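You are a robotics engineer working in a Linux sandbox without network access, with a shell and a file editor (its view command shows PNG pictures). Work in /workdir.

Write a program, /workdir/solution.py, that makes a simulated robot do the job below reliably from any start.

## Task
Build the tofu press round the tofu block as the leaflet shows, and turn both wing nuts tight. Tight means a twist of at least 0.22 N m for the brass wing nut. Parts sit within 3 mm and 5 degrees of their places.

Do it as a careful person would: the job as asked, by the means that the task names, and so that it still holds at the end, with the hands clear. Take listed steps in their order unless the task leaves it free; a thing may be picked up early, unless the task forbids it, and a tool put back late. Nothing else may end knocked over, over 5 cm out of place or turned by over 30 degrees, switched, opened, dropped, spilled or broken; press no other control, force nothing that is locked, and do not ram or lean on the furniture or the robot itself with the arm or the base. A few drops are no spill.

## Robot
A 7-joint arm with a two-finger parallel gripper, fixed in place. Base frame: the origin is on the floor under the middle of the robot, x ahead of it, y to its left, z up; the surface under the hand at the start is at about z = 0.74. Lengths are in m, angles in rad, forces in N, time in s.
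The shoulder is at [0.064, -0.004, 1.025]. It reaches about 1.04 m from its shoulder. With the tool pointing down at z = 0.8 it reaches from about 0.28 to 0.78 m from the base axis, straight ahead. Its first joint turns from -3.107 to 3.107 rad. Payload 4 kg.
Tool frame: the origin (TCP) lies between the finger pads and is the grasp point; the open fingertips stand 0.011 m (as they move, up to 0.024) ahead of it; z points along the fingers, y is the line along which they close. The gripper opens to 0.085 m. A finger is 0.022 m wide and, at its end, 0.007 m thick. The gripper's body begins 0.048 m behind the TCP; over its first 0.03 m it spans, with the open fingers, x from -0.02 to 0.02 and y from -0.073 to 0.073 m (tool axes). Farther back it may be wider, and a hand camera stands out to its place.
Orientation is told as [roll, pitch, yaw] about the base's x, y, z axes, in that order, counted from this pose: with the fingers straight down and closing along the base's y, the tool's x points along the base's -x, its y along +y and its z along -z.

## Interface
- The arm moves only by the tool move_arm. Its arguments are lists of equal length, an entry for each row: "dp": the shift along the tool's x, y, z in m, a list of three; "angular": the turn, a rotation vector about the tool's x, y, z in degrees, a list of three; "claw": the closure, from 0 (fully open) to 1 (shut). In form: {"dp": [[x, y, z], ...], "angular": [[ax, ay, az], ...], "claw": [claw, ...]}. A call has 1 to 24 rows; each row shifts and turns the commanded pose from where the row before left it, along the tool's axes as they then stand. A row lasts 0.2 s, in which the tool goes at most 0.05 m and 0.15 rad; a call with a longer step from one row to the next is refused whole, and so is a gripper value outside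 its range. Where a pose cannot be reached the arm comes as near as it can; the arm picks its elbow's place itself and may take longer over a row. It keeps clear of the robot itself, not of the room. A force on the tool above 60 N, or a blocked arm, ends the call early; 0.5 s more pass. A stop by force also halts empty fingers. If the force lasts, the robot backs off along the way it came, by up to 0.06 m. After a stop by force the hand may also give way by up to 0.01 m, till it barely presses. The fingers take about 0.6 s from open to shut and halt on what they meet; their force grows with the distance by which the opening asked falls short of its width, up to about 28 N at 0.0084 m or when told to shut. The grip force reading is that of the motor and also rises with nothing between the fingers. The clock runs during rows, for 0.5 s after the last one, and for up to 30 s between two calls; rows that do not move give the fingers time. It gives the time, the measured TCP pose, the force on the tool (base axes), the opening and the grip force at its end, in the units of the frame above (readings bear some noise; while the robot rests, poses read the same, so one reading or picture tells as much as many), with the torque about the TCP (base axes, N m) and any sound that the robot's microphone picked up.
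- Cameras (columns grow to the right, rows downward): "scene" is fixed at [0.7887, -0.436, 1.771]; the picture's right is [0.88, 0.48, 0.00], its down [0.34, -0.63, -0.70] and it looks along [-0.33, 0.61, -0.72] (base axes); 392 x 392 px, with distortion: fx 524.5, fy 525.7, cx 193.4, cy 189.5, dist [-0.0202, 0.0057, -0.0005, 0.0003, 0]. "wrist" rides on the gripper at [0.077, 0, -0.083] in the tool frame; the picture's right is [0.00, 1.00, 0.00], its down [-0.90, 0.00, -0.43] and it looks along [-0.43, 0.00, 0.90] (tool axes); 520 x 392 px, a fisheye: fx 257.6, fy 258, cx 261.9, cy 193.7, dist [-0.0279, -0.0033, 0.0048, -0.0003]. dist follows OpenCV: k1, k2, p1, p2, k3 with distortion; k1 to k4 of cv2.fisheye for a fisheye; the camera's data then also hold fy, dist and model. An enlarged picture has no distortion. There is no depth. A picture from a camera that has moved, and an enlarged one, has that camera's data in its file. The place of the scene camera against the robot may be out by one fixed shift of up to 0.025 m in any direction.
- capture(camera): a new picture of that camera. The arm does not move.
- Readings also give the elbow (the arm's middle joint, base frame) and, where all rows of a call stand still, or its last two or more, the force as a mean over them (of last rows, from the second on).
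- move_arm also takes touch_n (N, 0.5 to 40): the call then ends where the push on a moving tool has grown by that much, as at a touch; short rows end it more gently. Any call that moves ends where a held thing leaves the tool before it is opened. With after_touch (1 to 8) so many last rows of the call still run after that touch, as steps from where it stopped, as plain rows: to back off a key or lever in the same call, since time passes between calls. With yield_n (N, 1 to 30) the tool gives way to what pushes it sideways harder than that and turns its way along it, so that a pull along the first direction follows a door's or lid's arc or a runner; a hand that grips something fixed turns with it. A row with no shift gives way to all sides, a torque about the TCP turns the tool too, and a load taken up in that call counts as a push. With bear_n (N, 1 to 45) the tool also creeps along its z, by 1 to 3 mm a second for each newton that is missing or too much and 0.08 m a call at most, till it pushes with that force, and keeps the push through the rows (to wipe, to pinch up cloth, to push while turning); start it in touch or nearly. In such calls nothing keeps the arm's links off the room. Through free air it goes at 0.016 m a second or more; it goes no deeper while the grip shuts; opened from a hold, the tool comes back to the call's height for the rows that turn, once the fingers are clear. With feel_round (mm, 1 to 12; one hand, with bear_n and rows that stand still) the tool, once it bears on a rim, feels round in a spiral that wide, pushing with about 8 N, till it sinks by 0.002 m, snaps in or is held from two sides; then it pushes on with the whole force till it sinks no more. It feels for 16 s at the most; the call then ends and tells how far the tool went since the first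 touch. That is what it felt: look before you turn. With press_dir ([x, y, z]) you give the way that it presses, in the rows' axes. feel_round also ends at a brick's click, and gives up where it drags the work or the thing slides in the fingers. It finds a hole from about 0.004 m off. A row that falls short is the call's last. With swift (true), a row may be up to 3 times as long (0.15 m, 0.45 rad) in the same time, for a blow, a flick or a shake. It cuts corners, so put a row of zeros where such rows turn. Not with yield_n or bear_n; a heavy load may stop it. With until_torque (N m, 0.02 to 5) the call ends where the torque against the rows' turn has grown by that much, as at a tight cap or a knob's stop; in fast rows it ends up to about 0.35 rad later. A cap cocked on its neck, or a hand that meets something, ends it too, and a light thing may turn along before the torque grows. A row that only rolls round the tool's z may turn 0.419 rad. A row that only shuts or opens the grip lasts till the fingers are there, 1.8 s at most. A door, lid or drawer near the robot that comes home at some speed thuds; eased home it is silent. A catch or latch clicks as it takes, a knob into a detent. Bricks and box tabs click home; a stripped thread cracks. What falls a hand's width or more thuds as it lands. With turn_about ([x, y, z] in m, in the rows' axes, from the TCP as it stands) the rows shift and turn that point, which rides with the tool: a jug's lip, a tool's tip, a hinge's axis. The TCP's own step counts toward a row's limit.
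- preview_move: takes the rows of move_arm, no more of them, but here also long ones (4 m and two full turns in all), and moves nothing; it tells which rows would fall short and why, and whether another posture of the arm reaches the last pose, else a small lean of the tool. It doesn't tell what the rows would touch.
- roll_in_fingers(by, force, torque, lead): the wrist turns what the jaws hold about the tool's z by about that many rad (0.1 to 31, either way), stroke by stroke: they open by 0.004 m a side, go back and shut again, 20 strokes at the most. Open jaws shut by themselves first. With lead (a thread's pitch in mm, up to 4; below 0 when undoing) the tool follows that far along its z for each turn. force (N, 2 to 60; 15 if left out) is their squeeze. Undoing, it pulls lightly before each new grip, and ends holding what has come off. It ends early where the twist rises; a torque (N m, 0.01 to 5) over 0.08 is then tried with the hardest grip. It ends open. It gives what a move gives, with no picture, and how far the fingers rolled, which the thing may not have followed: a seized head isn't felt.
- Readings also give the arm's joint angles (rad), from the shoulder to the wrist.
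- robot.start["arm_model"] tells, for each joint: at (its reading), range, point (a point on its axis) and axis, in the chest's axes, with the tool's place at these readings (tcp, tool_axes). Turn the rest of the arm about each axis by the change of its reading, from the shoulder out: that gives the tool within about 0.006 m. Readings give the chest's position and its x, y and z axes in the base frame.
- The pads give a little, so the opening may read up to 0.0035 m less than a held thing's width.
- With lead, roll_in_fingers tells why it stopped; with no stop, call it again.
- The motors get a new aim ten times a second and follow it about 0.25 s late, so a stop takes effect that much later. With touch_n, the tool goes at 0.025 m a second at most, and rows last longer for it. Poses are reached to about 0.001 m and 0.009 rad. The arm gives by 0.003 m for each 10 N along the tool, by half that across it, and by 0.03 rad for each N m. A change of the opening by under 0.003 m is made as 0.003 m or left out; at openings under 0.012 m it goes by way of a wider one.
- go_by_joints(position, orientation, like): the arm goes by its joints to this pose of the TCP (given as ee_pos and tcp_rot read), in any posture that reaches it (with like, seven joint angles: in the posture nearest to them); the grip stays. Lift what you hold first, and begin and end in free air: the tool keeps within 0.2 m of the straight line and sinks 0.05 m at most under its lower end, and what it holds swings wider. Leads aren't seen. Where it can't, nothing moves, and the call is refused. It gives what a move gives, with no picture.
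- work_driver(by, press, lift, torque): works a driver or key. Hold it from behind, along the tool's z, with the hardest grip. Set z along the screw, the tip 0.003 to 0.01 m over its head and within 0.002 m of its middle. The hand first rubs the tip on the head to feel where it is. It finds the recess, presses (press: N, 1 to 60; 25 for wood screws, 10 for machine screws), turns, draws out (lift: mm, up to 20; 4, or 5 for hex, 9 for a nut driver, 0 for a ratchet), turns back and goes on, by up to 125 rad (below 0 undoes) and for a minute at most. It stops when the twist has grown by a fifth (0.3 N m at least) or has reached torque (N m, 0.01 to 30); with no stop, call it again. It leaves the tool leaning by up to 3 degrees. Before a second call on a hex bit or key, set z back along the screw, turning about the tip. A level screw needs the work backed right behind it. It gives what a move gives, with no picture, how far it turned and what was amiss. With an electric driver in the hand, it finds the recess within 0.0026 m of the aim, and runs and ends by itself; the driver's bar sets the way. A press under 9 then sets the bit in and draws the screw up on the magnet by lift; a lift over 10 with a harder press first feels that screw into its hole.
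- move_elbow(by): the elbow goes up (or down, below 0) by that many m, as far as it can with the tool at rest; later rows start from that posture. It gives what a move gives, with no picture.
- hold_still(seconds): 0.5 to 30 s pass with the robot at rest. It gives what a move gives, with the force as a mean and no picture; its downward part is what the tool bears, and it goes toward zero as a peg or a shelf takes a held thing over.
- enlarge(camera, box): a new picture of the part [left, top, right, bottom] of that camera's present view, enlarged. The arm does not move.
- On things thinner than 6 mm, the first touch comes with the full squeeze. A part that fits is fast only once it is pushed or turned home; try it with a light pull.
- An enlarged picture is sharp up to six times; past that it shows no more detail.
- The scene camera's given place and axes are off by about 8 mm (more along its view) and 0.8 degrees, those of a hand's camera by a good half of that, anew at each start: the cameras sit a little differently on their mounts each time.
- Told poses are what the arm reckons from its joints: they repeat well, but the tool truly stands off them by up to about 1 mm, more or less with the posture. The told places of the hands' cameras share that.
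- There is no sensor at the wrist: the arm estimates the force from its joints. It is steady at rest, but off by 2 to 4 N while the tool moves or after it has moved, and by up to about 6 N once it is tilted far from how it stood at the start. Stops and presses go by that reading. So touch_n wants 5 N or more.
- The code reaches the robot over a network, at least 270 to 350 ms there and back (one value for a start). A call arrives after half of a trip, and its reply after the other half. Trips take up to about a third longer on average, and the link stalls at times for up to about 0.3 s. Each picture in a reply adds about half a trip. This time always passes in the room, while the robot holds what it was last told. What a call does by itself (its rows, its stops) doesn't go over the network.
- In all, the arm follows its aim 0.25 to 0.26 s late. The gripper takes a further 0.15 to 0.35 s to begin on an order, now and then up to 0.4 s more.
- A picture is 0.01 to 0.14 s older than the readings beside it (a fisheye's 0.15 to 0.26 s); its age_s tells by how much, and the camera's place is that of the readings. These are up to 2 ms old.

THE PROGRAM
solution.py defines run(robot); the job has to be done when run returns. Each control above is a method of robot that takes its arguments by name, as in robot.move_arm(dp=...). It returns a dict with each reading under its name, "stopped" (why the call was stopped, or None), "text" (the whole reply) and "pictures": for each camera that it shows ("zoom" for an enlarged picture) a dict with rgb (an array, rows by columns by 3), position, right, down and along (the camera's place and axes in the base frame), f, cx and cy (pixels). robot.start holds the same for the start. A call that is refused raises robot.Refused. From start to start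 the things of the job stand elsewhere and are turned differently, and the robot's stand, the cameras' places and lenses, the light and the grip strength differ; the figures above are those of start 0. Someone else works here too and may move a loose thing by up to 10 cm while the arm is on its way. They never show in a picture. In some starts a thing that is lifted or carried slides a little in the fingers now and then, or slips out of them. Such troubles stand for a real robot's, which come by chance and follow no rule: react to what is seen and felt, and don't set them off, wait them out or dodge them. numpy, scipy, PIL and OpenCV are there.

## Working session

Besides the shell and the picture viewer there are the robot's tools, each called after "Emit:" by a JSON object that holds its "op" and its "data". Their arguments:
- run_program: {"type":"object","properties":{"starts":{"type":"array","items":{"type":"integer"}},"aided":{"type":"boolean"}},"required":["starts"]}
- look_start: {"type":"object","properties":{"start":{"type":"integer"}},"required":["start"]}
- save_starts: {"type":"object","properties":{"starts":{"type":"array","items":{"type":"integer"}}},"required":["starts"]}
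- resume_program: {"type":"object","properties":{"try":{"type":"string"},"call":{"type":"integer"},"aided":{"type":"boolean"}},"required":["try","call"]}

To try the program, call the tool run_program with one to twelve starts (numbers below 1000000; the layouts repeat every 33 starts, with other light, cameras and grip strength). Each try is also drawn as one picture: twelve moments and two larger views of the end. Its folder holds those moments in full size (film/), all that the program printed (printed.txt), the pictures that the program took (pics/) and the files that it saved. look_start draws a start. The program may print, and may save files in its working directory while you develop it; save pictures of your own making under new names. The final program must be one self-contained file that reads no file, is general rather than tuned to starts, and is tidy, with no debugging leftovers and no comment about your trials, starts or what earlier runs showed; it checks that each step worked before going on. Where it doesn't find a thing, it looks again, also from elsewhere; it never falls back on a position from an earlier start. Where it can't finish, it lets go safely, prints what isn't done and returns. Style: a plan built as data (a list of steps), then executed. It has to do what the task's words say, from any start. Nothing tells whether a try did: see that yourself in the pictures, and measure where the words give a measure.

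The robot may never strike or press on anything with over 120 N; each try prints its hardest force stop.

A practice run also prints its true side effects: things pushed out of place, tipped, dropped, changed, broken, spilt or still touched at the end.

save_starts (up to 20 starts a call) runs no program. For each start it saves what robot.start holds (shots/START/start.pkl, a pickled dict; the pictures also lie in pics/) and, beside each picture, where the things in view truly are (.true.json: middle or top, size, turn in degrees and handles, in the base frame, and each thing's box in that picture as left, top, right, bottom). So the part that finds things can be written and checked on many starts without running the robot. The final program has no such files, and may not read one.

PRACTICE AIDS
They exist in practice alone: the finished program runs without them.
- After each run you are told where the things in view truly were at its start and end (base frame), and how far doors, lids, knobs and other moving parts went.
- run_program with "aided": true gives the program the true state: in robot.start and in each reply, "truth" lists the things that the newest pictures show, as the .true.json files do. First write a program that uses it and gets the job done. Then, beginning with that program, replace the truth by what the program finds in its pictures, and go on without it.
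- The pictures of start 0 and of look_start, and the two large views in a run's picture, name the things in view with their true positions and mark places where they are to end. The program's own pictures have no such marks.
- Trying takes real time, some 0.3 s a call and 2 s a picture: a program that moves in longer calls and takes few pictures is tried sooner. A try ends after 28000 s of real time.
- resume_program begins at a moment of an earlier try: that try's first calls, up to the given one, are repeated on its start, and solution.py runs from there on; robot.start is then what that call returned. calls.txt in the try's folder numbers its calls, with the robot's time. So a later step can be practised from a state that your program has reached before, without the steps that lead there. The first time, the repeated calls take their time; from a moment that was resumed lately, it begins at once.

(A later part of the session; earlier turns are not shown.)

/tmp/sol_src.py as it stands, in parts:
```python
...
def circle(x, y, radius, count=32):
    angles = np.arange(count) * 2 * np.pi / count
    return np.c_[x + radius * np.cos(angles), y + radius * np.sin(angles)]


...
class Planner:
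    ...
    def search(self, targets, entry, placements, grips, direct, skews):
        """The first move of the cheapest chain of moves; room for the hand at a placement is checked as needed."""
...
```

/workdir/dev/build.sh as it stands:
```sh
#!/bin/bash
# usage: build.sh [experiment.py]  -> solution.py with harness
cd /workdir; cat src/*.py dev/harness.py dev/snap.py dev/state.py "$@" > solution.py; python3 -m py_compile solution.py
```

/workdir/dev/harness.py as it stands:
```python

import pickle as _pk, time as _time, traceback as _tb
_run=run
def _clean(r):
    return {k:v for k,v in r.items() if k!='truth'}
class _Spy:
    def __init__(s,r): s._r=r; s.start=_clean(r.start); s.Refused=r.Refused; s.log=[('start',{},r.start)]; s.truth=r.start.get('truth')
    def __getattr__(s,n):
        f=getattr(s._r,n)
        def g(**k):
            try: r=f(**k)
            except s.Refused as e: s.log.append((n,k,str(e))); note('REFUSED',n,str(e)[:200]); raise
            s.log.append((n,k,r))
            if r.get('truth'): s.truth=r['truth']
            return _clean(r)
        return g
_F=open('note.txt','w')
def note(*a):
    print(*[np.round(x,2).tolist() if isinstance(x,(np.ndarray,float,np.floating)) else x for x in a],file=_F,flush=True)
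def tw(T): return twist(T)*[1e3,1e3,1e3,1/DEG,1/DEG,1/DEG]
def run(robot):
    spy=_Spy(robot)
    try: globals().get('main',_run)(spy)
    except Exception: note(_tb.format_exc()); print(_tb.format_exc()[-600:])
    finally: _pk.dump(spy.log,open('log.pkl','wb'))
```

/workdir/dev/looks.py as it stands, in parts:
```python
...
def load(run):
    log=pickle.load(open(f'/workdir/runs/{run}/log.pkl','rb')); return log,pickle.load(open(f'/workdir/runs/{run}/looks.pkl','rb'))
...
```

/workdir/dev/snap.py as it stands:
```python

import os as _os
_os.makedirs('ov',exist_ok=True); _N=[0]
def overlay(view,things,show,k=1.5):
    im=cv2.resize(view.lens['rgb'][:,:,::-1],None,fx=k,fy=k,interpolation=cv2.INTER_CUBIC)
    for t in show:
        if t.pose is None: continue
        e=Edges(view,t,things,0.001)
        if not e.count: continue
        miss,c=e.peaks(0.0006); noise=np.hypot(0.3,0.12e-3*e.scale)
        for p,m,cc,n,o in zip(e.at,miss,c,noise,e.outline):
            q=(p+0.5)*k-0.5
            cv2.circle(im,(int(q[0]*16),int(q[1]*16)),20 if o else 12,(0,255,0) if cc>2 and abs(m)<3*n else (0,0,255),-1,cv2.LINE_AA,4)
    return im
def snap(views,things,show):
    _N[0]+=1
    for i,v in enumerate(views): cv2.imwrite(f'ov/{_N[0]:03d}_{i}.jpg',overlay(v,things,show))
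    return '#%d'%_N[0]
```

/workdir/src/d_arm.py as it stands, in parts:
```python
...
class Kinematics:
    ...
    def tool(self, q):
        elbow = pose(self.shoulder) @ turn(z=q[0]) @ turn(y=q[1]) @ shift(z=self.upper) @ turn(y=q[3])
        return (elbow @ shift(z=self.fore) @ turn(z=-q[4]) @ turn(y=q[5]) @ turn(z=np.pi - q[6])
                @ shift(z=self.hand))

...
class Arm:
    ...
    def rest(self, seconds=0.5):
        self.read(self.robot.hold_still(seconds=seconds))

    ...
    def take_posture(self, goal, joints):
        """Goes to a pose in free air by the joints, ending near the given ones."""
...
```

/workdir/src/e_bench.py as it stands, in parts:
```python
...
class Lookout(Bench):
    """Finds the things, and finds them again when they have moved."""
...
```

Emit:
{"op": "resume_program", "data": {"try": "039_start22", "call": 1, "aided": true}}

```text
start 22: the program ran to its end; ended at 21 s after 16 calls; force stops 0; side effects: none; picture: runs/043_start22/film.png
truly, at the start (base frame, m): steel press bed middle [0.331, 0.431, 0.805], turned 135.0 degrees; slatted drain board middle [0.585, 0.184, 0.747], turned -29.0 degrees; firm tofu block middle [0.391, 0.171, 0.765], turned -42.0 degrees; long side board middle [0.126, 0.547, 0.78], turned -27.0 degrees; long side board middle [0.149, 0.591, 0.78], turned -27.0 degrees; short end board middle [0.08, 0.458, 0.776], turned -27.0 degrees; short end board middle [0.103, 0.502, 0.776], turned -27.0 degrees; press lid middle [0.791, 0.208, 0.755], turned 111.0 degrees; dark cross bar middle [0.559, 0.372, 0.747], turned -43.0 degrees; brass wing nut middle [0.171, 0.349, 0.749], turned 151.0 degrees; brass wing nut middle [0.271, 0.25, 0.749], turned 133.0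 degrees; board rack middle [0.115, 0.525, 0.749], turned -27.0 degrees
truly, at the end (base frame, m): steel press bed middle [0.331, 0.431, 0.805], turned 135.0 degrees; slatted drain board middle [0.585, 0.184, 0.747], turned -29.0 degrees; firm tofu block middle [0.391, 0.171, 0.765], turned -42.0 degrees; long side board middle [0.126, 0.547, 0.78], turned -27.0 degrees; long side board middle [0.149, 0.591, 0.78], turned -27.0 degrees; short end board middle [0.08, 0.458, 0.776], turned -27.0 degrees; short end board middle [0.103, 0.502, 0.776], turned -27.0 degrees; press lid middle [0.791, 0.208, 0.755], turned 111.0 degrees; dark cross bar middle [0.559, 0.372, 0.747], turned -43.0 degrees; brass wing nut middle [0.171, 0.349, 0.749], turned 151.0 degrees; brass wing nut middle [0.271, 0.25, 0.749], turned 133.0 degrees; board rack middle [0.115, 0.525, 0.749], turned -27.0 degrees
True None [ 122.  116.   73.   24.   -8. -141.] [1.754 0.15  0.003 1.414 0.005 1.569 1.293]
 elbow [0.0542, 0.063, 1.4409] [1.754 0.15  0.002 1.412 0.005 1.569 1.295]  the forearm leant on something, up to 10 N chest position: [-0.0003, -0.0001, 1.0247] chest axes: [[1.0, 0.0, 0.0], [0.0, 1.0, 0.0], [0.0, 0.0, 1.0]]
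True None [ 122.  116.   72.   24.   -8. -141.] [1.754 0.15  0.002 1.412 0.005 1.569 1.295]
 elbow [0.0542, 0.063, 1.4409] [1.754 0.15  0.002 1.412 0.005 1.569 1.295] ] the forearm leant on something, up to 8 N chest position: [-0.0003, -0.0001, 1.0247] chest axes: [[1.0, 0.0, 0.0], [0.0, 1.0, 0.0], [0.0, 0.0, 1.0]]
True None [ 122.  116.   72.   24.   -8. -141.] [1.754 0.15  0.002 1.412 0.005 1.569 1.295]
 elbow [0.0542, 0.063, 1.4409] [1.754 0.15  0.002 1.412 0.005 1.569 1.295] ] the forearm leant on something, up to 8 N chest position: [-0.0003, -0.0001, 1.0247] chest axes: [[1.0, 0.0, 0.0], [0.0, 1.0, 0.0], [0.0, 0.0, 1.0]]
True None [ 122.  116.   72.   24.   -8. -141.] [1.754 0.15  0.002 1.412 0.005 1.569 1.295]
 elbow [0.0542, 0.063, 1.4409] [1.754 0.15  0.002 1.412 0.005 1.569 1.295] ] the forearm leant on something, up to 8 N chest position: [-0.0003, -0.0001, 1.0247] chest axes: [[1.0, 0.0, 0.0], [0.0, 1.0, 0.0], [0.0, 0.0, 1.0]]
True None [ 122.  116.   72.   24.   -8. -141.] [1.754 0.15  0.002 1.412 0.005 1.569 1.295]
 elbow [0.0542, 0.063, 1.4409] [1.754 0.15  0.002 1.412 0.005 1.569 1.295] ] the forearm leant on something, up to 8 N chest position: [-0.0003, -0.0001, 1.0247] chest axes: [[1.0, 0.0, 0.0], [0.0, 1.0, 0.0], [0.0, 0.0, 1.0]]
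```

```bash
cd /workdir; cat > dev/t44.py <<'E'
import pickle,glob,sys,re,collections,numpy as np
kinds=collections.Counter()
for f in sorted(sum([glob.glob(f'/workdir/runs/{p}/log.pkl') for p in sys.argv[1:]],[])):
    log=pickle.load(open(f,'rb'))
    for i,(n,k,r) in enumerate(log):
        if isinstance(r,str): continue
        for line in r.get('text','').split('\n'):
            key=re.sub(r'[-\d.]+','#',line.split(':')[0])[:70]
            kinds[key]+=1
            if re.search('lean|struck|bump|touch(ed|es)|met ',line) and n!='preview_move': print(f.split('/')[-2],i,n,line[:120],r.get('ee_pos'),r.get('joint angles'))
for k,c in kinds.most_common(): print(c,k)
E
python3 dev/t44.py '03[0-9]_start*' '043*'; ls runs/043_start22/film
```

```text
043_start22 3 move_arm the forearm leant on something, up to 12 N [-0.0076, 0.3743, 1.1335] [1.754, 0.15, 0.003, 1.414, 0.005, 1.569, 1.293]
043_start22 4 move_elbow the forearm leant on something, up to 10 N [-0.0077, 0.3744, 1.1338] [1.754, 0.15, 0.002, 1.412, 0.005, 1.569, 1.295]
043_start22 5 move_arm the forearm leant on something, up to 8 N [-0.0077, 0.3744, 1.1338] [1.754, 0.15, 0.002, 1.412, 0.005, 1.569, 1.295]
043_start22 6 move_arm the forearm leant on something, up to 8 N [-0.0077, 0.3744, 1.1338] [1.754, 0.15, 0.002, 1.412, 0.005, 1.569, 1.295]
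043_start22 7 move_elbow the forearm leant on something, up to 8 N [-0.0077, 0.3744, 1.1338] [1.754, 0.15, 0.002, 1.412, 0.005, 1.569, 1.295]
043_start22 8 move_arm the forearm leant on something, up to 8 N [-0.0077, 0.3744, 1.1338] [1.754, 0.15, 0.002, 1.412, 0.005, 1.569, 1.295]
043_start22 9 move_arm the forearm leant on something, up to 8 N [-0.0077, 0.3744, 1.1338] [1.754, 0.15, 0.002, 1.412, 0.005, 1.569, 1.295]
043_start22 10 move_elbow the forearm leant on something, up to 8 N [-0.0077, 0.3744, 1.1338] [1.754, 0.15, 0.002, 1.412, 0.005, 1.569, 1.295]
043_start22 11 move_arm the forearm leant on something, up to 8 N [-0.0077, 0.3744, 1.1338] [1.754, 0.15, 0.002, 1.412, 0.005, 1.569, 1.295]
043_start22 12 move_arm the forearm leant on something, up to 8 N [-0.0077, 0.3744, 1.1338] [1.754, 0.15, 0.002, 1.412, 0.005, 1.569, 1.295]
043_start22 13 move_elbow the forearm leant on something, up to 8 N [-0.0077, 0.3744, 1.1338] [1.754, 0.15, 0.002, 1.412, 0.005, 1.569, 1.295]
043_start22 14 move_arm the forearm leant on something, up to 8 N [-0.0077, 0.3744, 1.1338] [1.754, 0.15, 0.002, 1.412, 0.005, 1.569, 1.295]
043_start22 15 move_arm the forearm leant on something, up to 8 N [-0.0077, 0.3744, 1.1338] [1.754, 0.15, 0.002, 1.412, 0.005, 1.569, 1.295]
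043_start22 16 move_elbow the forearm leant on something, up to 8 N [-0.0077, 0.3744, 1.1338] [1.754, 0.15, 0.002, 1.412, 0.005, 1.569, 1.295]
20023 clock
20023 ee_pos
20023 tcp_rot
20023 wrist_force
20023 wrist_torque
20023 opening
20023 gripper_force
20023 joint angles
20023 elbow
20023 chest position
20023 chest axes
17595 joints allow a turn about the tool's z of
14611 mean force
5520 # times; it has an f, cx and cy of its own
1906 taken
674 stops so far
221 stopped in row #
20 out of reach, approached as far as the arm can
15 heard
14 the forearm leant on something, up to # N
10 the tool went since the first touch
00_0s.png
01_0s.png
02_5s.png
03_5s.png
04_5s.png
05_11s.png
06_11s.png
07_17s.png
08_17s.png
09_17s.png
10_21s.png
11_21s.png
```

View /workdir/runs/043_start22/film.png

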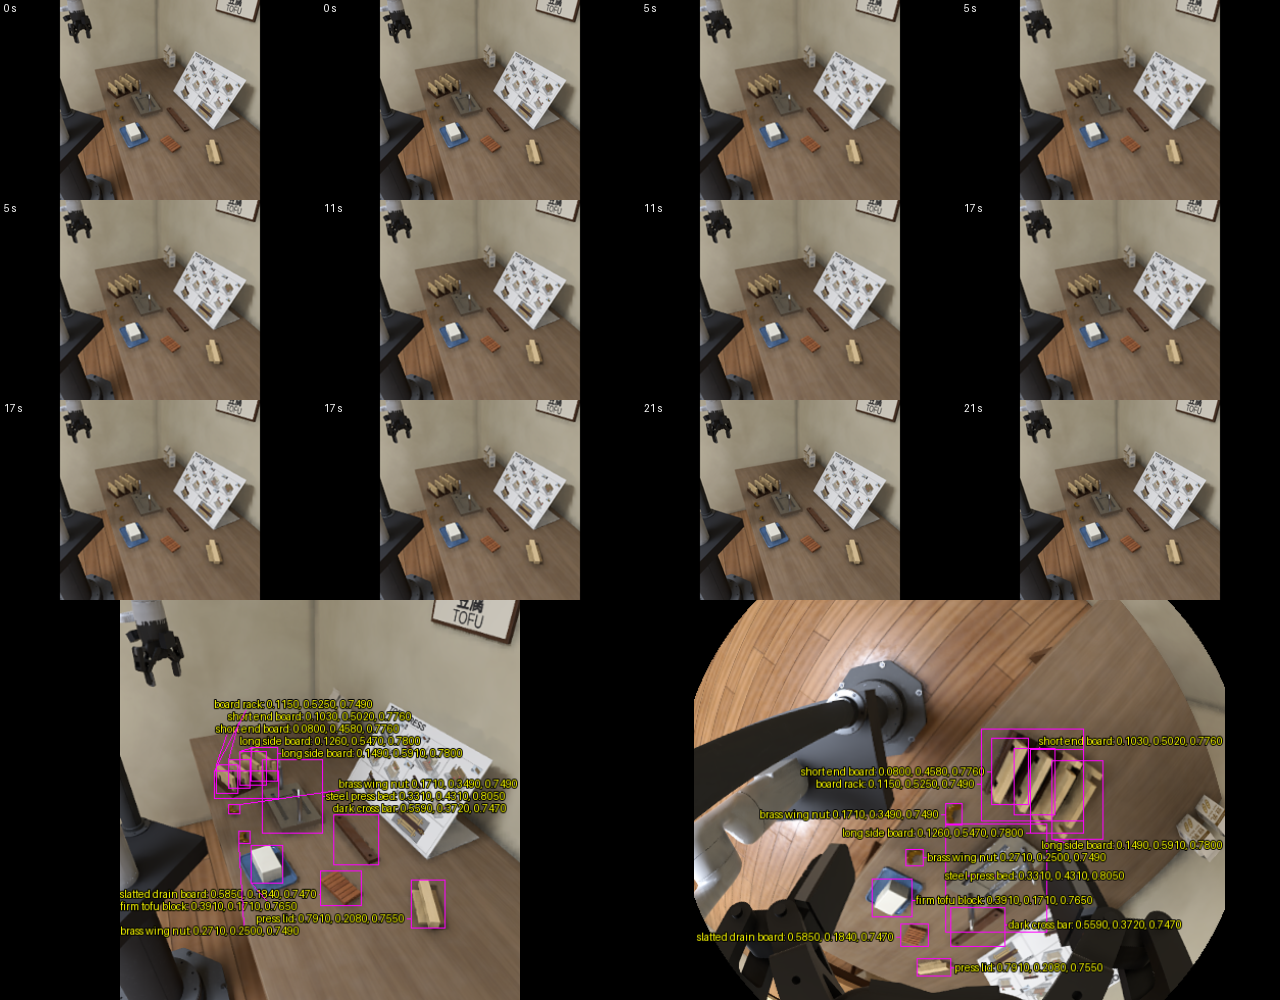

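```bash
cd /workdir; ls shots | tr '\n' ' '; python3 - <<'E'
import pickle,cv2,numpy as np,glob
S=sorted(int(p.split('/')[-1]) for p in glob.glob('/workdir/shots/*'))
ims=[]
for s in S:
    st=pickle.load(open(f'/workdir/shots/{s}/start.pkl','rb'))
    im=st['pictures']['wrist']['rgb'][:,:,::-1].copy()
    cv2.putText(im,'%d q0=%.2f'%(s,st['joint angles'][0]),(5,25),0,0.9,(0,255,0),2)
    ims.append(cv2.resize(im,(260,196)))
    if s==22: cv2.imwrite('/tmp/w/s22.png',np.hstack([cv2.resize(st['pictures']['wrist']['rgb'][:,:,::-1],None,fx=1.7,fy=1.7),cv2.resize(st['pictures']['scene']['rgb'][:,:,::-1],None,fx=1.7,fy=1.7)]))
    print(s,np.round(st['arm_model']['point'][0],3),st['joint angles'][0],st['chest position'],end=' | ')
ims=ims[:36]+[0*ims[0]]*(36-len(ims[:36]))
cv2.imwrite('/tmp/w/all.png',np.vstack([np.hstack(ims[i:i+6]) for i in range(0,36,6)]))
E
```

```text
0 1 10 11 12 13 14 15 16 17 18 19 2 20 21 22 23 24 25 26 27 28 29 3 30 31 32 4 5 6 7 8 9 0 [ 0.06   0.    -0.128] 0.841 [0.0001, 0.0002, 1.0248] | 1 [ 0.06   0.    -0.128] -0.557 [0.0001, 0.0001, 1.0247] | 2 [ 0.06   0.    -0.128] -0.517 [0.0002, -0.0, 1.0246] | 3 [ 0.06   0.    -0.128] -0.284 [0.0001, -0.0001, 1.0249] | 4 [ 0.06   0.    -0.128] 0.651 [0.0001, 0.0, 1.0246] | 5 [ 0.06   0.    -0.128] -0.164 [-0.0, 0.0001, 1.0248] | 6 [ 0.06   0.    -0.128] -1.944 [-0.0, 0.0002, 1.0248] | 7 [ 0.06   0.    -0.128] 0.246 [-0.0002, 0.0001, 1.0248] | 8 [ 0.06   0.    -0.128] 0.333 [0.0, 0.0, 1.0248] | 9 [ 0.06   0.    -0.128] 0.358 [-0.0, 0.0001, 1.0248] | 10 [ 0.06   0.    -0.128] -0.096 [-0.0, -0.0, 1.025] | 11 [ 0.06   0.    -0.128] 1.604 [0.0001, 0.0001, 1.0249] | 12 [ 0.06   0.    -0.128] 1.152 [-0.0001, 0.0, 1.0248] | 13 [ 0.06   0.    -0.128] -0.869 [0.0001, -0.0001, 1.0247] | 14 [ 0.06   0.    -0.128] 0.724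 [0.0001, 0.0001, 1.0251] | 15 [ 0.06   0.    -0.128] -0.077 [-0.0002, 0.0002, 1.0248] | 16 [ 0.06   0.    -0.128] -0.295 [-0.0, 0.0002, 1.0247] | 17 [ 0.06   0.    -0.128] -0.056 [-0.0002, -0.0002, 1.0248] | 18 [ 0.06   0.    -0.128] 0.913 [-0.0001, -0.0001, 1.0248] | 19 [ 0.06   0.    -0.128] 1.087 [-0.0001, -0.0002, 1.0248] | 20 [ 0.06   0.    -0.128] 0.368 [-0.0001, -0.0, 1.0248] | 21 [ 0.06   0.    -0.128] 1.52 [0.0, 0.0001, 1.0247] | 22 [ 0.06   0.    -0.128] 1.738 [-0.0003, -0.0001, 1.0247] | 23 [ 0.06   0.    -0.128] 0.208 [0.0, 0.0, 1.0248] | 24 [ 0.06   0.    -0.128] 1.169 [0.0, -0.0001, 1.0249] | 25 [ 0.06   0.    -0.128] 1.909 [0.0001, -0.0, 1.0248] | 26 [ 0.06   0.    -0.128] 1.243 [0.0, 0.0001, 1.0249] | 27 [ 0.06   0.    -0.128] -0.693 [0.0001, -0.0001, 1.0246] | 28 [ 0.06   0.    -0.128] -0.108 [-0.0, -0.0, 1.0248] | 29 [ 0.06   0.    -0.128] -0.023 [-0.0001, -0.0, 1.0249] | 30 [ 0.06   0.    -0.128] 0.534 [0.0002, -0.0001, 1.0248] | 31 [ 0.06   0.    -0.128] 1.892 [0.0, -0.0, 1.0247] | 32 [ 0.06   0.    -0.128] 0.18 [-0.0001, -0.0001, 1.0247] | 
```

View /tmp/w/s22.png

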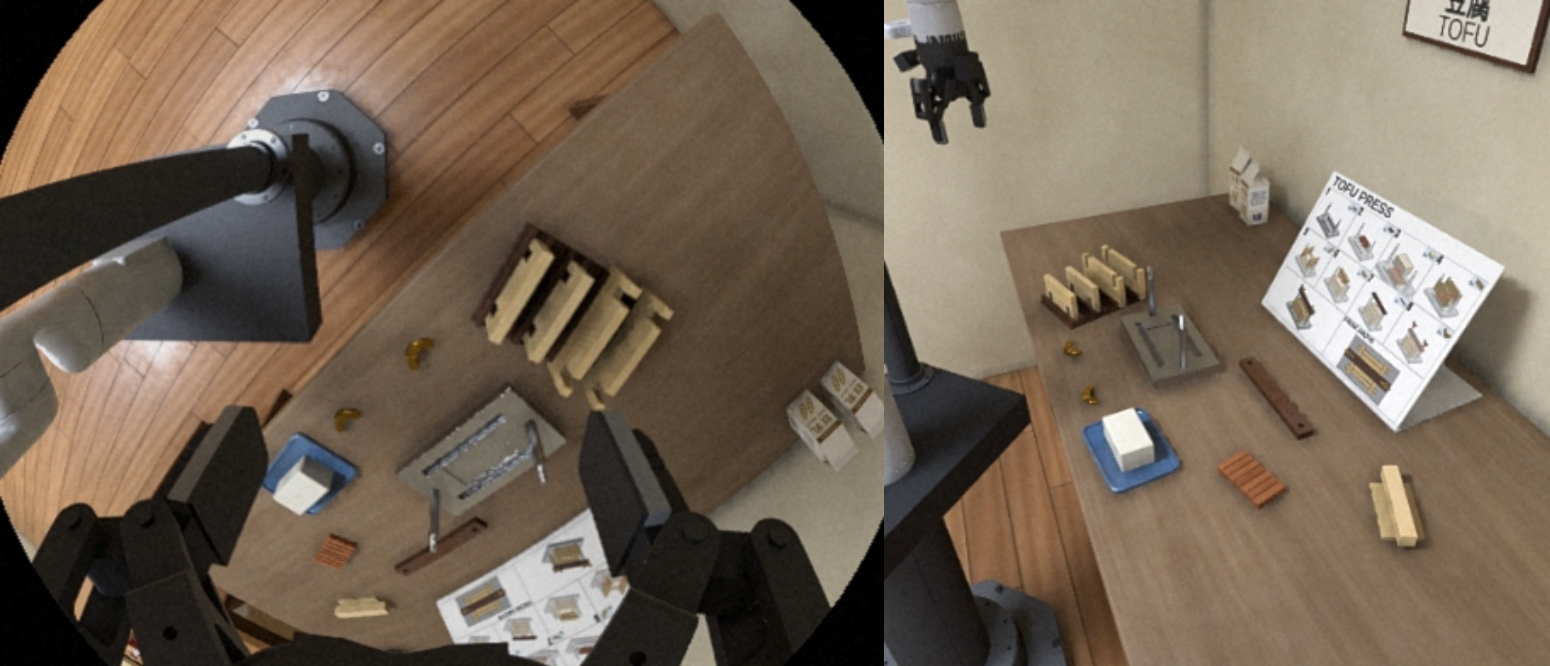

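View /tmp/w/all.png

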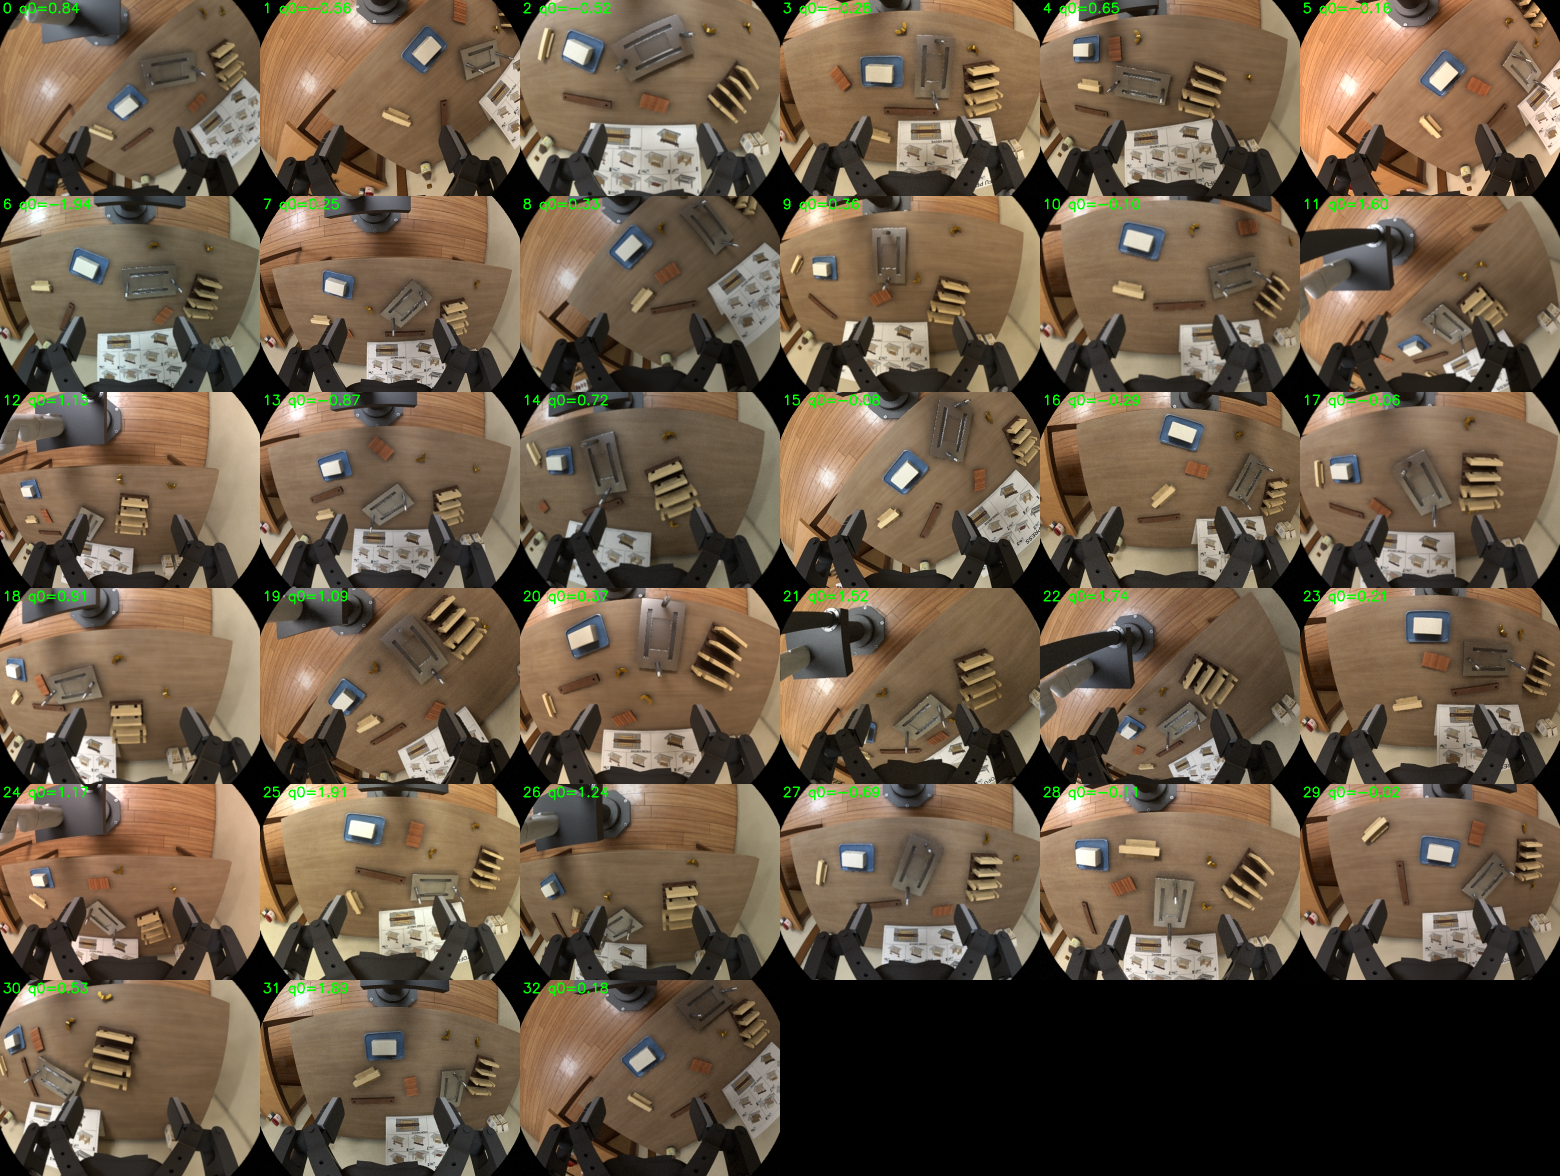

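```bash
cd /workdir; cat > /tmp/x.py <<'E'

def main(robot):
    b=Lookout(robot); arm=b.arm
    for q in ([0.3,0.05,0,1.4,0,1.58,1.5],[0.0,0.05,0,1.35,-1.57,2.1,0],[0.0,0.05,0,1.35,-1.57,2.1,1.57],[0.0,0.05,0,1.35,-1.57,2.1,-1.57],[0.3,0.05,0,1.35,1.57,2.1,0],[0.6,0.3,0,0.9,-1.57,2.1,0],[0.6,0.3,0,0.9,-1.57,2.1,1.57],[0.6,0.3,0,0.9,-1.57,2.1,-1.57]):
        q=np.array(q,float); T=b.kin.tool(q)
        if q[4]!=0 and T[1,2]*np.cos(q[0])-T[0,2]*np.sin(q[0])<0: q[4]*=-1; T=b.kin.tool(q)
        ok=arm.take_posture(T,q); arm.rest(); print(ok,arm.stopped,arm.angles,np.round(arm.tool[:3,3],2),np.round(arm.tool[:3,2],2))
        robot.capture(camera='wrist')
E
dev/build.sh /tmp/x.py
```

```text
(no output)
```

Emit:
{"op": "resume_program", "data": {"try": "039_start23", "call": 0, "aided": true}}

```text
refused: call: 1 to 858 in that try
```

Emit:
{"op": "resume_program", "data": {"try": "039_start23", "call": 1, "aided": true}}

```text
start 23: the program ran to its end; ended at 1 s after 0 calls; force stops 0; side effects: none; picture: runs/044_start23/film.png
truly, at the start (base frame, m): steel press bed middle [0.477, 0.129, 0.805], turned -88.0 degrees; slatted drain board middle [0.493, -0.073, 0.747], turned -104.0 degrees; firm tofu block middle [0.369, -0.1, 0.765], turned -93.0 degrees; long side board middle [0.547, 0.423, 0.78], turned -100.0 degrees; long side board middle [0.596, 0.414, 0.78], turned -100.0 degrees; short end board middle [0.449, 0.44, 0.776], turned -100.0 degrees; short end board middle [0.498, 0.431, 0.776], turned -100.0 degrees; press lid middle [0.672, -0.185, 0.755], turned -79.0 degrees; dark cross bar middle [0.605, 0.093, 0.747], turned 98.0 degrees; brass wing nut middle [0.358, 0.272, 0.749], turned 165.0 degrees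; brass wing nut middle [0.363, 0.178, 0.749], turned -138.0 degrees; blue tofu dish middle [0.369, -0.1, 0.745], turned -90.0 degrees
truly, at the end (base frame, m): steel press bed middle [0.477, 0.129, 0.805], turned -88.0 degrees; slatted drain board middle [0.493, -0.073, 0.747], turned -104.0 degrees; firm tofu block middle [0.369, -0.1, 0.765], turned -93.0 degrees; long side board middle [0.547, 0.423, 0.78], turned -100.0 degrees; long side board middle [0.596, 0.414, 0.78], turned -100.0 degrees; short end board middle [0.449, 0.44, 0.776], turned -100.0 degrees; short end board middle [0.498, 0.431, 0.776], turned -100.0 degrees; press lid middle [0.672, -0.185, 0.755], turned -79.0 degrees; dark cross bar middle [0.605, 0.093, 0.747], turned 98.0 degrees; brass wing nut middle [0.358, 0.272, 0.749], turned 165.0 degrees; brass wing nut middle [0.363, 0.178, 0.749], turned -138.0 degrees; blue tofu dish middle [0.369, -0.1, 0.745], turned -90.0 degrees
Traceback (most recent call last):
  File "solution.py", line 2219, in run
    try: globals().get('main',_run)(spy)
         ~~~~~~~~~~~~~~~~~~~~~~~~~~^^^^^
  File "solution.py", line 2273, in main
    b=Lookout(robot); arm=b.arm
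  File "solution.py", line 1315, in __init__
    super().__init__(robot)
    ~~~~~~~~~~~~~~~~^^^^^^^
  File "solution.py", line 1165, in __init__
    self.camera = Camera(robot.start["pictures"]["wrist"], self.arm.tool)
                         ~~~~~~~~~~~~~~~~~~~~~~~^^^^^^^^^
KeyError: 'wrist'
```

```bash
cd /workdir; sed -i "s|    b=Lookout(robot); arm=b.arm|    now=robot.start; robot.start=_pk.load(open('/workdir/shots/23/start.pkl','rb')); b=Lookout(robot); robot.start=now; arm=b.arm; arm.rest(); arm.aim=arm.tool|" /tmp/x.py; dev/build.sh /tmp/x.py
```

```text
(no output)
```

Emit:
{"op": "resume_program", "data": {"try": "039_start23", "call": 1, "aided": true}}

```text
start 23: the program ran to its end; ended at 75 s after 25 calls; force stops 0; side effects: none; picture: runs/045_start23/film.png
truly, at the start (base frame, m): steel press bed middle [0.477, 0.129, 0.805], turned -88.0 degrees; slatted drain board middle [0.493, -0.073, 0.747], turned -104.0 degrees; firm tofu block middle [0.369, -0.1, 0.765], turned -93.0 degrees; long side board middle [0.547, 0.423, 0.78], turned -100.0 degrees; long side board middle [0.596, 0.414, 0.78], turned -100.0 degrees; short end board middle [0.449, 0.44, 0.776], turned -100.0 degrees; short end board middle [0.498, 0.431, 0.776], turned -100.0 degrees; press lid middle [0.672, -0.185, 0.755], turned -79.0 degrees; dark cross bar middle [0.605, 0.093, 0.747], turned 98.0 degrees; brass wing nut middle [0.358, 0.272, 0.749], turned 165.0 degrees; brass wing nut middle [0.363, 0.178, 0.749], turned -138.0 degrees; blue tofu dish middle [0.369, -0.1, 0.745], turned -90.0 degrees
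truly, at the end (base frame, m): steel press bed middle [0.477, 0.129, 0.805], turned -88.0 degrees; slatted drain board middle [0.493, -0.073, 0.747], turned -104.0 degrees; firm tofu block middle [0.369, -0.1, 0.765], turned -93.0 degrees; long side board middle [0.547, 0.423, 0.78], turned -100.0 degrees; long side board middle [0.596, 0.414, 0.78], turned -100.0 degrees; short end board middle [0.449, 0.44, 0.776], turned -100.0 degrees; short end board middle [0.498, 0.431, 0.776], turned -100.0 degrees; press lid middle [0.672, -0.185, 0.755], turned -79.0 degrees; dark cross bar middle [0.605, 0.093, 0.747], turned 98.0 degrees; brass wing nut middle [0.358, 0.272, 0.749], turned 165.0 degrees; brass wing nut middle [0.363, 0.178, 0.749], turned -138.0 degrees
True None [ 0.243  0.054 -0.056  1.395  0.002  1.583  1.497] [0.41 0.11 1.18] [ 0.1   0.03 -0.99]
True None [-6.420e-01  8.600e-02 -7.120e-01  1.335e+00 -1.504e+00  2.040e+00
 -2.000e-03] [0.24 0.27 1.47] [-0.5   0.86 -0.08]
True None [-0.623  0.086 -0.691  1.335 -1.506  2.044  1.573] [0.24 0.27 1.47] [-0.5   0.86 -0.08]
True None [-0.564  0.082 -0.625  1.335 -1.515  2.051 -1.564] [0.24 0.27 1.47] [-0.5   0.86 -0.08]
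True None [-0.372  0.093 -0.752  1.333 -1.496  2.033  0.   ] [0.15 0.31 1.47] [-0.73  0.68 -0.08]
True None [ 0.45   0.314 -0.255  0.888 -1.463  2.042 -0.005] [0.13 0.37 1.48] [-0.87  0.45 -0.19]
True None [ 0.447  0.312 -0.262  0.895 -1.461  2.04   1.569] [0.13 0.37 1.48] [-0.88  0.45 -0.18]
True None [ 0.443  0.318 -0.272  0.89  -1.457  2.039 -1.567] [0.13 0.37 1.48] [-0.88  0.44 -0.18]
```

```bash
cd /workdir; python3 - <<'E'
import pickle,cv2,numpy as np
log=pickle.load(open('/workdir/runs/045_start23/log.pkl','rb'))
ims=[r['pictures']['wrist']['rgb'][:,:,::-1] for n,k,r in log if n=='capture']
ims=[cv2.resize(i,None,fx=0.75,fy=0.75) for i in ims]
cv2.imwrite('/tmp/w/mast.png',np.vstack([np.hstack(ims[:4]),np.hstack(ims[4:8])]))
print([l for n,k,r in log for l in r.get('text','').split('\n') if 'leant' in l])
E
```

```text
[]
```

View /tmp/w/mast.png

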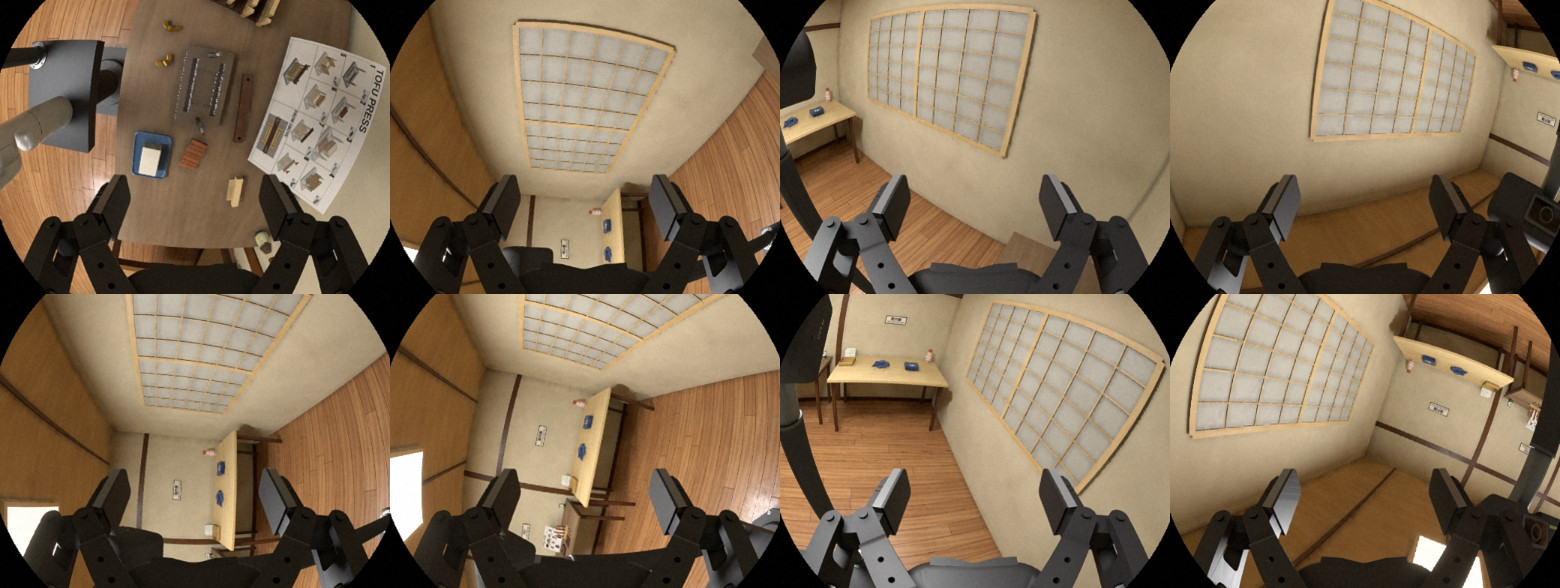

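```bash
cd /workdir; python3 - <<'E'
import pickle,cv2,numpy as np,json,glob
log=pickle.load(open('/workdir/runs/045_start23/log.pkl','rb'))
P=[r['pictures']['wrist'] for n,k,r in log if n=='capture']
P+=[pickle.load(open(f'/workdir/shots/{s}/start.pkl','rb'))['pictures']['wrist'] for s in (22,11,21)]
def proj(p,X):
    d=np.array(X,float)-p['position']; x,y,z=d@p['right'],d@p['down'],d@p['along']
    r=np.hypot(x,y); a=np.arctan2(r,z); s=a*np.polyval(np.r_[p['dist'][::-1],1],a*a)/r
    return np.stack([p['cx']+p['f']*x*s,p['cy']+p['f']*y*s],-1)
def ray(p,u,v):
    x,y=(u-p['cx'])/p['f'],(v-p['cy'])/p['f']; t=np.hypot(x,y); a=t
    for _ in range(9): a=t/np.polyval(np.r_[p['dist'][::-1],1],a*a)
    return np.sin(a)/t*(x*np.array(p['right'])+y*np.array(p['down']))+np.cos(a)*np.array(p['along'])
p=P[8]; d=ray(p,252/1.7,166/1.7); print('base',np.array(p['position'])+d*(0.897+0.012-p['position'][2])/d[2])
p=P[0]; d=ray(p,38/.75,53/.75); print('base',np.array(p['position'])+d*(0.897+0.012-p['position'][2])/d[2])
ims=[]
for i in (2,3,6,7,8,9):
    p=P[i]; im=cv2.resize((255*(p['rgb'][:,:,::-1]/255.)**0.6).astype('u1'),None,fx=1,fy=1)
    for z in np.arange(0.9,1.7,0.05):
        u=proj(p,[-0.10,0.16,z]); cv2.circle(im,tuple(np.int32(u)),2,(0,255,0),-1); cv2.putText(im,'%.2f'%z,tuple(np.int32(u)),0,0.35,(0,255,255),1)
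    ims.append(im)
cv2.imwrite('/tmp/w/mast.png',np.vstack([np.hstack(ims[:3]),np.hstack(ims[3:])]))
for s in range(33):
    T={}
    for f in glob.glob(f'/workdir/shots/{s}/pics/*.true.json'):
        j=json.load(open(f)); j=j if isinstance(j,list) else j.get('things',j)
        for t in j: T[t['name'],tuple(t['centre'])]=np.arctan2(t['centre'][1],t['centre'][0]-0.06)
    k=max(T,key=T.get); print(s,k[0],'%.2f r%.2f'%(T[k],np.hypot(k[1][0]-0.06,k[1][1])),'min %.2f'%min(T.values()),end=' | ')
E
```

```text
base [-0.06765261  0.23381865  0.909     ]
base [0.08572043 0.17793637 0.909     ]
0 brass wing nut 1.66 r0.65 min 0.21 | 1 brass wing nut 1.62 r0.49 min 0.17 | 2 brass wing nut 1.07 r0.50 min -0.78 | 3 brass wing nut 0.86 r0.48 min -0.28 | 4 brass wing nut 1.02 r0.70 min -0.37 | 5 short end board 1.50 r0.50 min 0.24 | 6 brass wing nut 0.91 r0.42 min -0.77 | 7 brass wing nut 0.96 r0.68 min -0.37 | 8 short end board 1.52 r0.52 min 0.34 | 9 brass wing nut 0.99 r0.48 min -0.82 | 10 brass wing nut 1.06 r0.42 min -0.83 | 11 brass wing nut 1.58 r0.56 min 0.17 | 12 brass wing nut 1.06 r0.57 min -0.69 | 13 brass wing nut 0.99 r0.63 min -0.39 | 14 brass wing nut 0.97 r0.42 min -0.79 | 15 brass wing nut 1.48 r0.50 min 0.10 | 16 brass wing nut 0.77 r0.66 min -0.56 | 17 brass wing nut 0.91 r0.39 min -0.68 | 18 brass wing nut 0.83 r0.62 min -0.66 | 19 brass wing nut 1.46 r0.74 min 0.46 | 20 short end board 0.99 r0.62 min -0.34 | 21 short end board 1.52 r0.66 min 0.27 | 22 short end board 1.53 r0.46 min 0.28 | 23 short end board 0.85 r0.59 min -0.31 | 24 brass wing nut 0.98 r0.62 min -0.48 | 25 brass wing nut 1.01 r0.41 min -0.38 | 26 brass wing nut 1.25 r0.58 min -0.27 | 27 brass wing nut 0.91 r0.67 min -0.66 | 28 short end board 0.91 r0.62 min -0.32 | 29 brass wing nut 0.78 r0.37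 min -0.88 | 30 brass wing nut 0.74 r0.32 min -0.75 | 31 brass wing nut 0.89 r0.48 min -0.24 | 32 brass wing nut 1.59 r0.70 min 0.23 | 
```

View /tmp/w/mast.png

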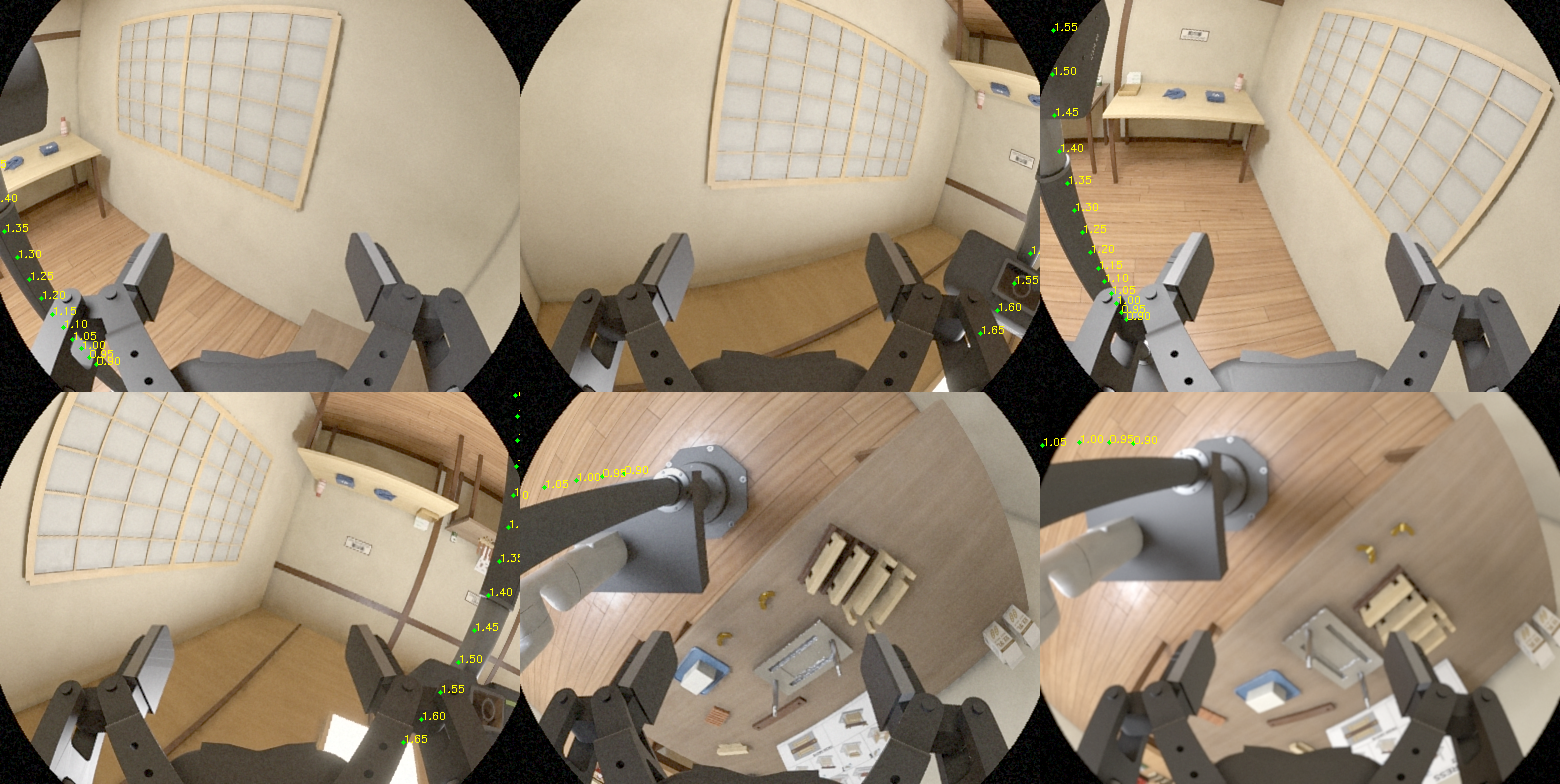

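```bash
cd /workdir; python3 - <<'E'
import pickle,glob,numpy as np
log=pickle.load(open('/workdir/runs/036_start11/log.pkl','rb'))
for i in range(820,832):
    n,k,r=log[i]
    if not isinstance(r,str) and 'ee_pos' in r: print(i,n,r['ee_pos'],np.round(np.degrees(r['tcp_rot'])),r['joint angles'],r['elbow'],r['stopped'])
for f in sorted(glob.glob('/workdir/runs/03[5-9]_start*/log.pkl')):
    log=pickle.load(open(f,'rb')); E=np.array([r['elbow']+r['ee_pos']+r['joint angles'] for n,k,r in log if not isinstance(r,str) and 'elbow' in r])
    b=np.arctan2(E[:,1],E[:,0]-0.06); hi=E[:,5]>1.0
    tb=np.arctan2(E[:,4],E[:,3]-0.06)
    if tb.max()>1.3: print(f.split('/')[-2],'tcp bearing max high %.2f low %.2f'%(tb[hi].max(),tb[~hi].max()),'elbow bearing at those',b[hi][tb[hi].argmax()].round(2),b[~hi][tb[~hi].argmax()].round(2), 'q',E[hi][tb[hi].argmax(),6:10],E[~hi][tb[~hi].argmax(),6:10])
E
```

```text
821 move_arm [0.1109, 0.4589, 0.8042] [  -0.   45. -121.] [1.216, 0.953, -0.815, 2.398, 2.155, 1.292, -2.69] [0.1849, 0.316, 1.273] None
822 move_arm [0.1114, 0.4596, 0.7645] [  -0.   45. -121.] [1.251, 1.079, -0.744, 2.389, 2.258, 1.363, -2.766] [0.182, 0.348, 1.2281] None
823 move_arm [0.111, 0.4597, 0.7647] [   0.   45. -121.] [1.25, 1.073, -0.747, 2.386, 2.251, 1.353, -2.754] [0.183, 0.3471, 1.23] None
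824 move_arm [0.1105, 0.4597, 0.7994] [   0.   45. -121.] [1.22, 0.962, -0.808, 2.393, 2.161, 1.288, -2.688] [0.185, 0.319, 1.2688] None
826 move_arm [0.1106, 0.4597, 0.8198] [ 48.  43. -69.] [1.58, 1.049, -0.576, 2.402, 2.079, 1.595, -2.4] [0.0629, 0.363, 1.2382] None
827 move_arm [0.088, 0.4845, 0.8129] [-13.  14. -39.] [0.688, 1.223, -1.325, 1.593, 0.916, 1.162, 0.382] [0.37, 0.2421, 1.1741] None
828 move_arm [0.089, 0.484, 0.9315] [-13.  14. -39.] [0.675, 1.066, -1.459, 1.47, 0.759, 1.372, 0.417] [0.352, 0.2201, 1.2337] None
829 go_by_joints [0.1074, 0.4823, 0.9223] [  0. -46. -47.] [1.724, 1.016, -0.014, 0.909, 0.447, 1.894, 0.581] [0.0101, 0.354, 1.2471] None
830 move_arm [0.1079, 0.4822, 0.7974] [  0. -46. -47.] [1.719, 1.18, -0.026, 0.97, 0.436, 1.691, 0.48] [0.0079, 0.386, 1.185] None
035_start8 tcp bearing max high 1.83 low 1.63 elbow bearing at those 1.61 1.76 q [ 1.646  0.524 -0.833  1.005] [ 1.773  0.798 -0.002  0.958]
036_start11 tcp bearing max high 1.96 low 1.57 elbow bearing at those 1.65 1.5 q [ 1.691  0.59  -1.073  1.004] [ 1.511  0.925 -0.113  1.372]
036_start15 tcp bearing max high 1.71 low 1.47 elbow bearing at those 1.58 0.53 q [ 1.616  0.478 -0.604  1.005] [ 0.565  0.55  -0.878  2.286]
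036_start5 tcp bearing max high 2.03 low 2.03 elbow bearing at those 1.9 1.93 q [ 1.918  0.742 -0.531  0.997] [ 1.955  0.752 -0.41   1.112]
038_start19 tcp bearing max high 2.09 low 1.55 elbow bearing at those 1.59 1.62 q [ 1.625  0.45  -0.45   1.016] [ 1.637  0.892 -0.035  0.77 ]
038_start20 tcp bearing max high 1.47 low 0.98 elbow bearing at those 1.62 0.91 q [ 1.658  0.417 -0.049  1.025] [ 0.929  0.803 -0.03   1.463]
038_start21 tcp bearing max high 2.07 low 1.50 elbow bearing at those 1.72 1.44 q [ 1.756  0.654 -1.26   1.004] [1.456 0.801 0.014 1.236]
039_start18 tcp bearing max high 1.28 low 1.39 elbow bearing at those 1.09 1.41 q [1.127 0.415 0.133 1.023] [ 1.442  0.494 -0.197  1.531]
039_start22 tcp bearing max high 2.13 low 1.57 elbow bearing at those 1.55 1.68 q [ 1.588  0.475 -0.599  1.011] [1.703 0.611 0.042 1.562]
039_start24 tcp bearing max high 1.31 low 0.96 elbow bearing at those 1.64 0.53 q [1.674 0.415 0.26  1.028] [ 0.543  1.131 -0.103  1.248]
039_start26 tcp bearing max high 1.38 low 1.23 elbow bearing at those 1.64 0.83 q [1.67  0.417 0.131 1.019] [ 0.848  1.197 -0.07   1.047]
```

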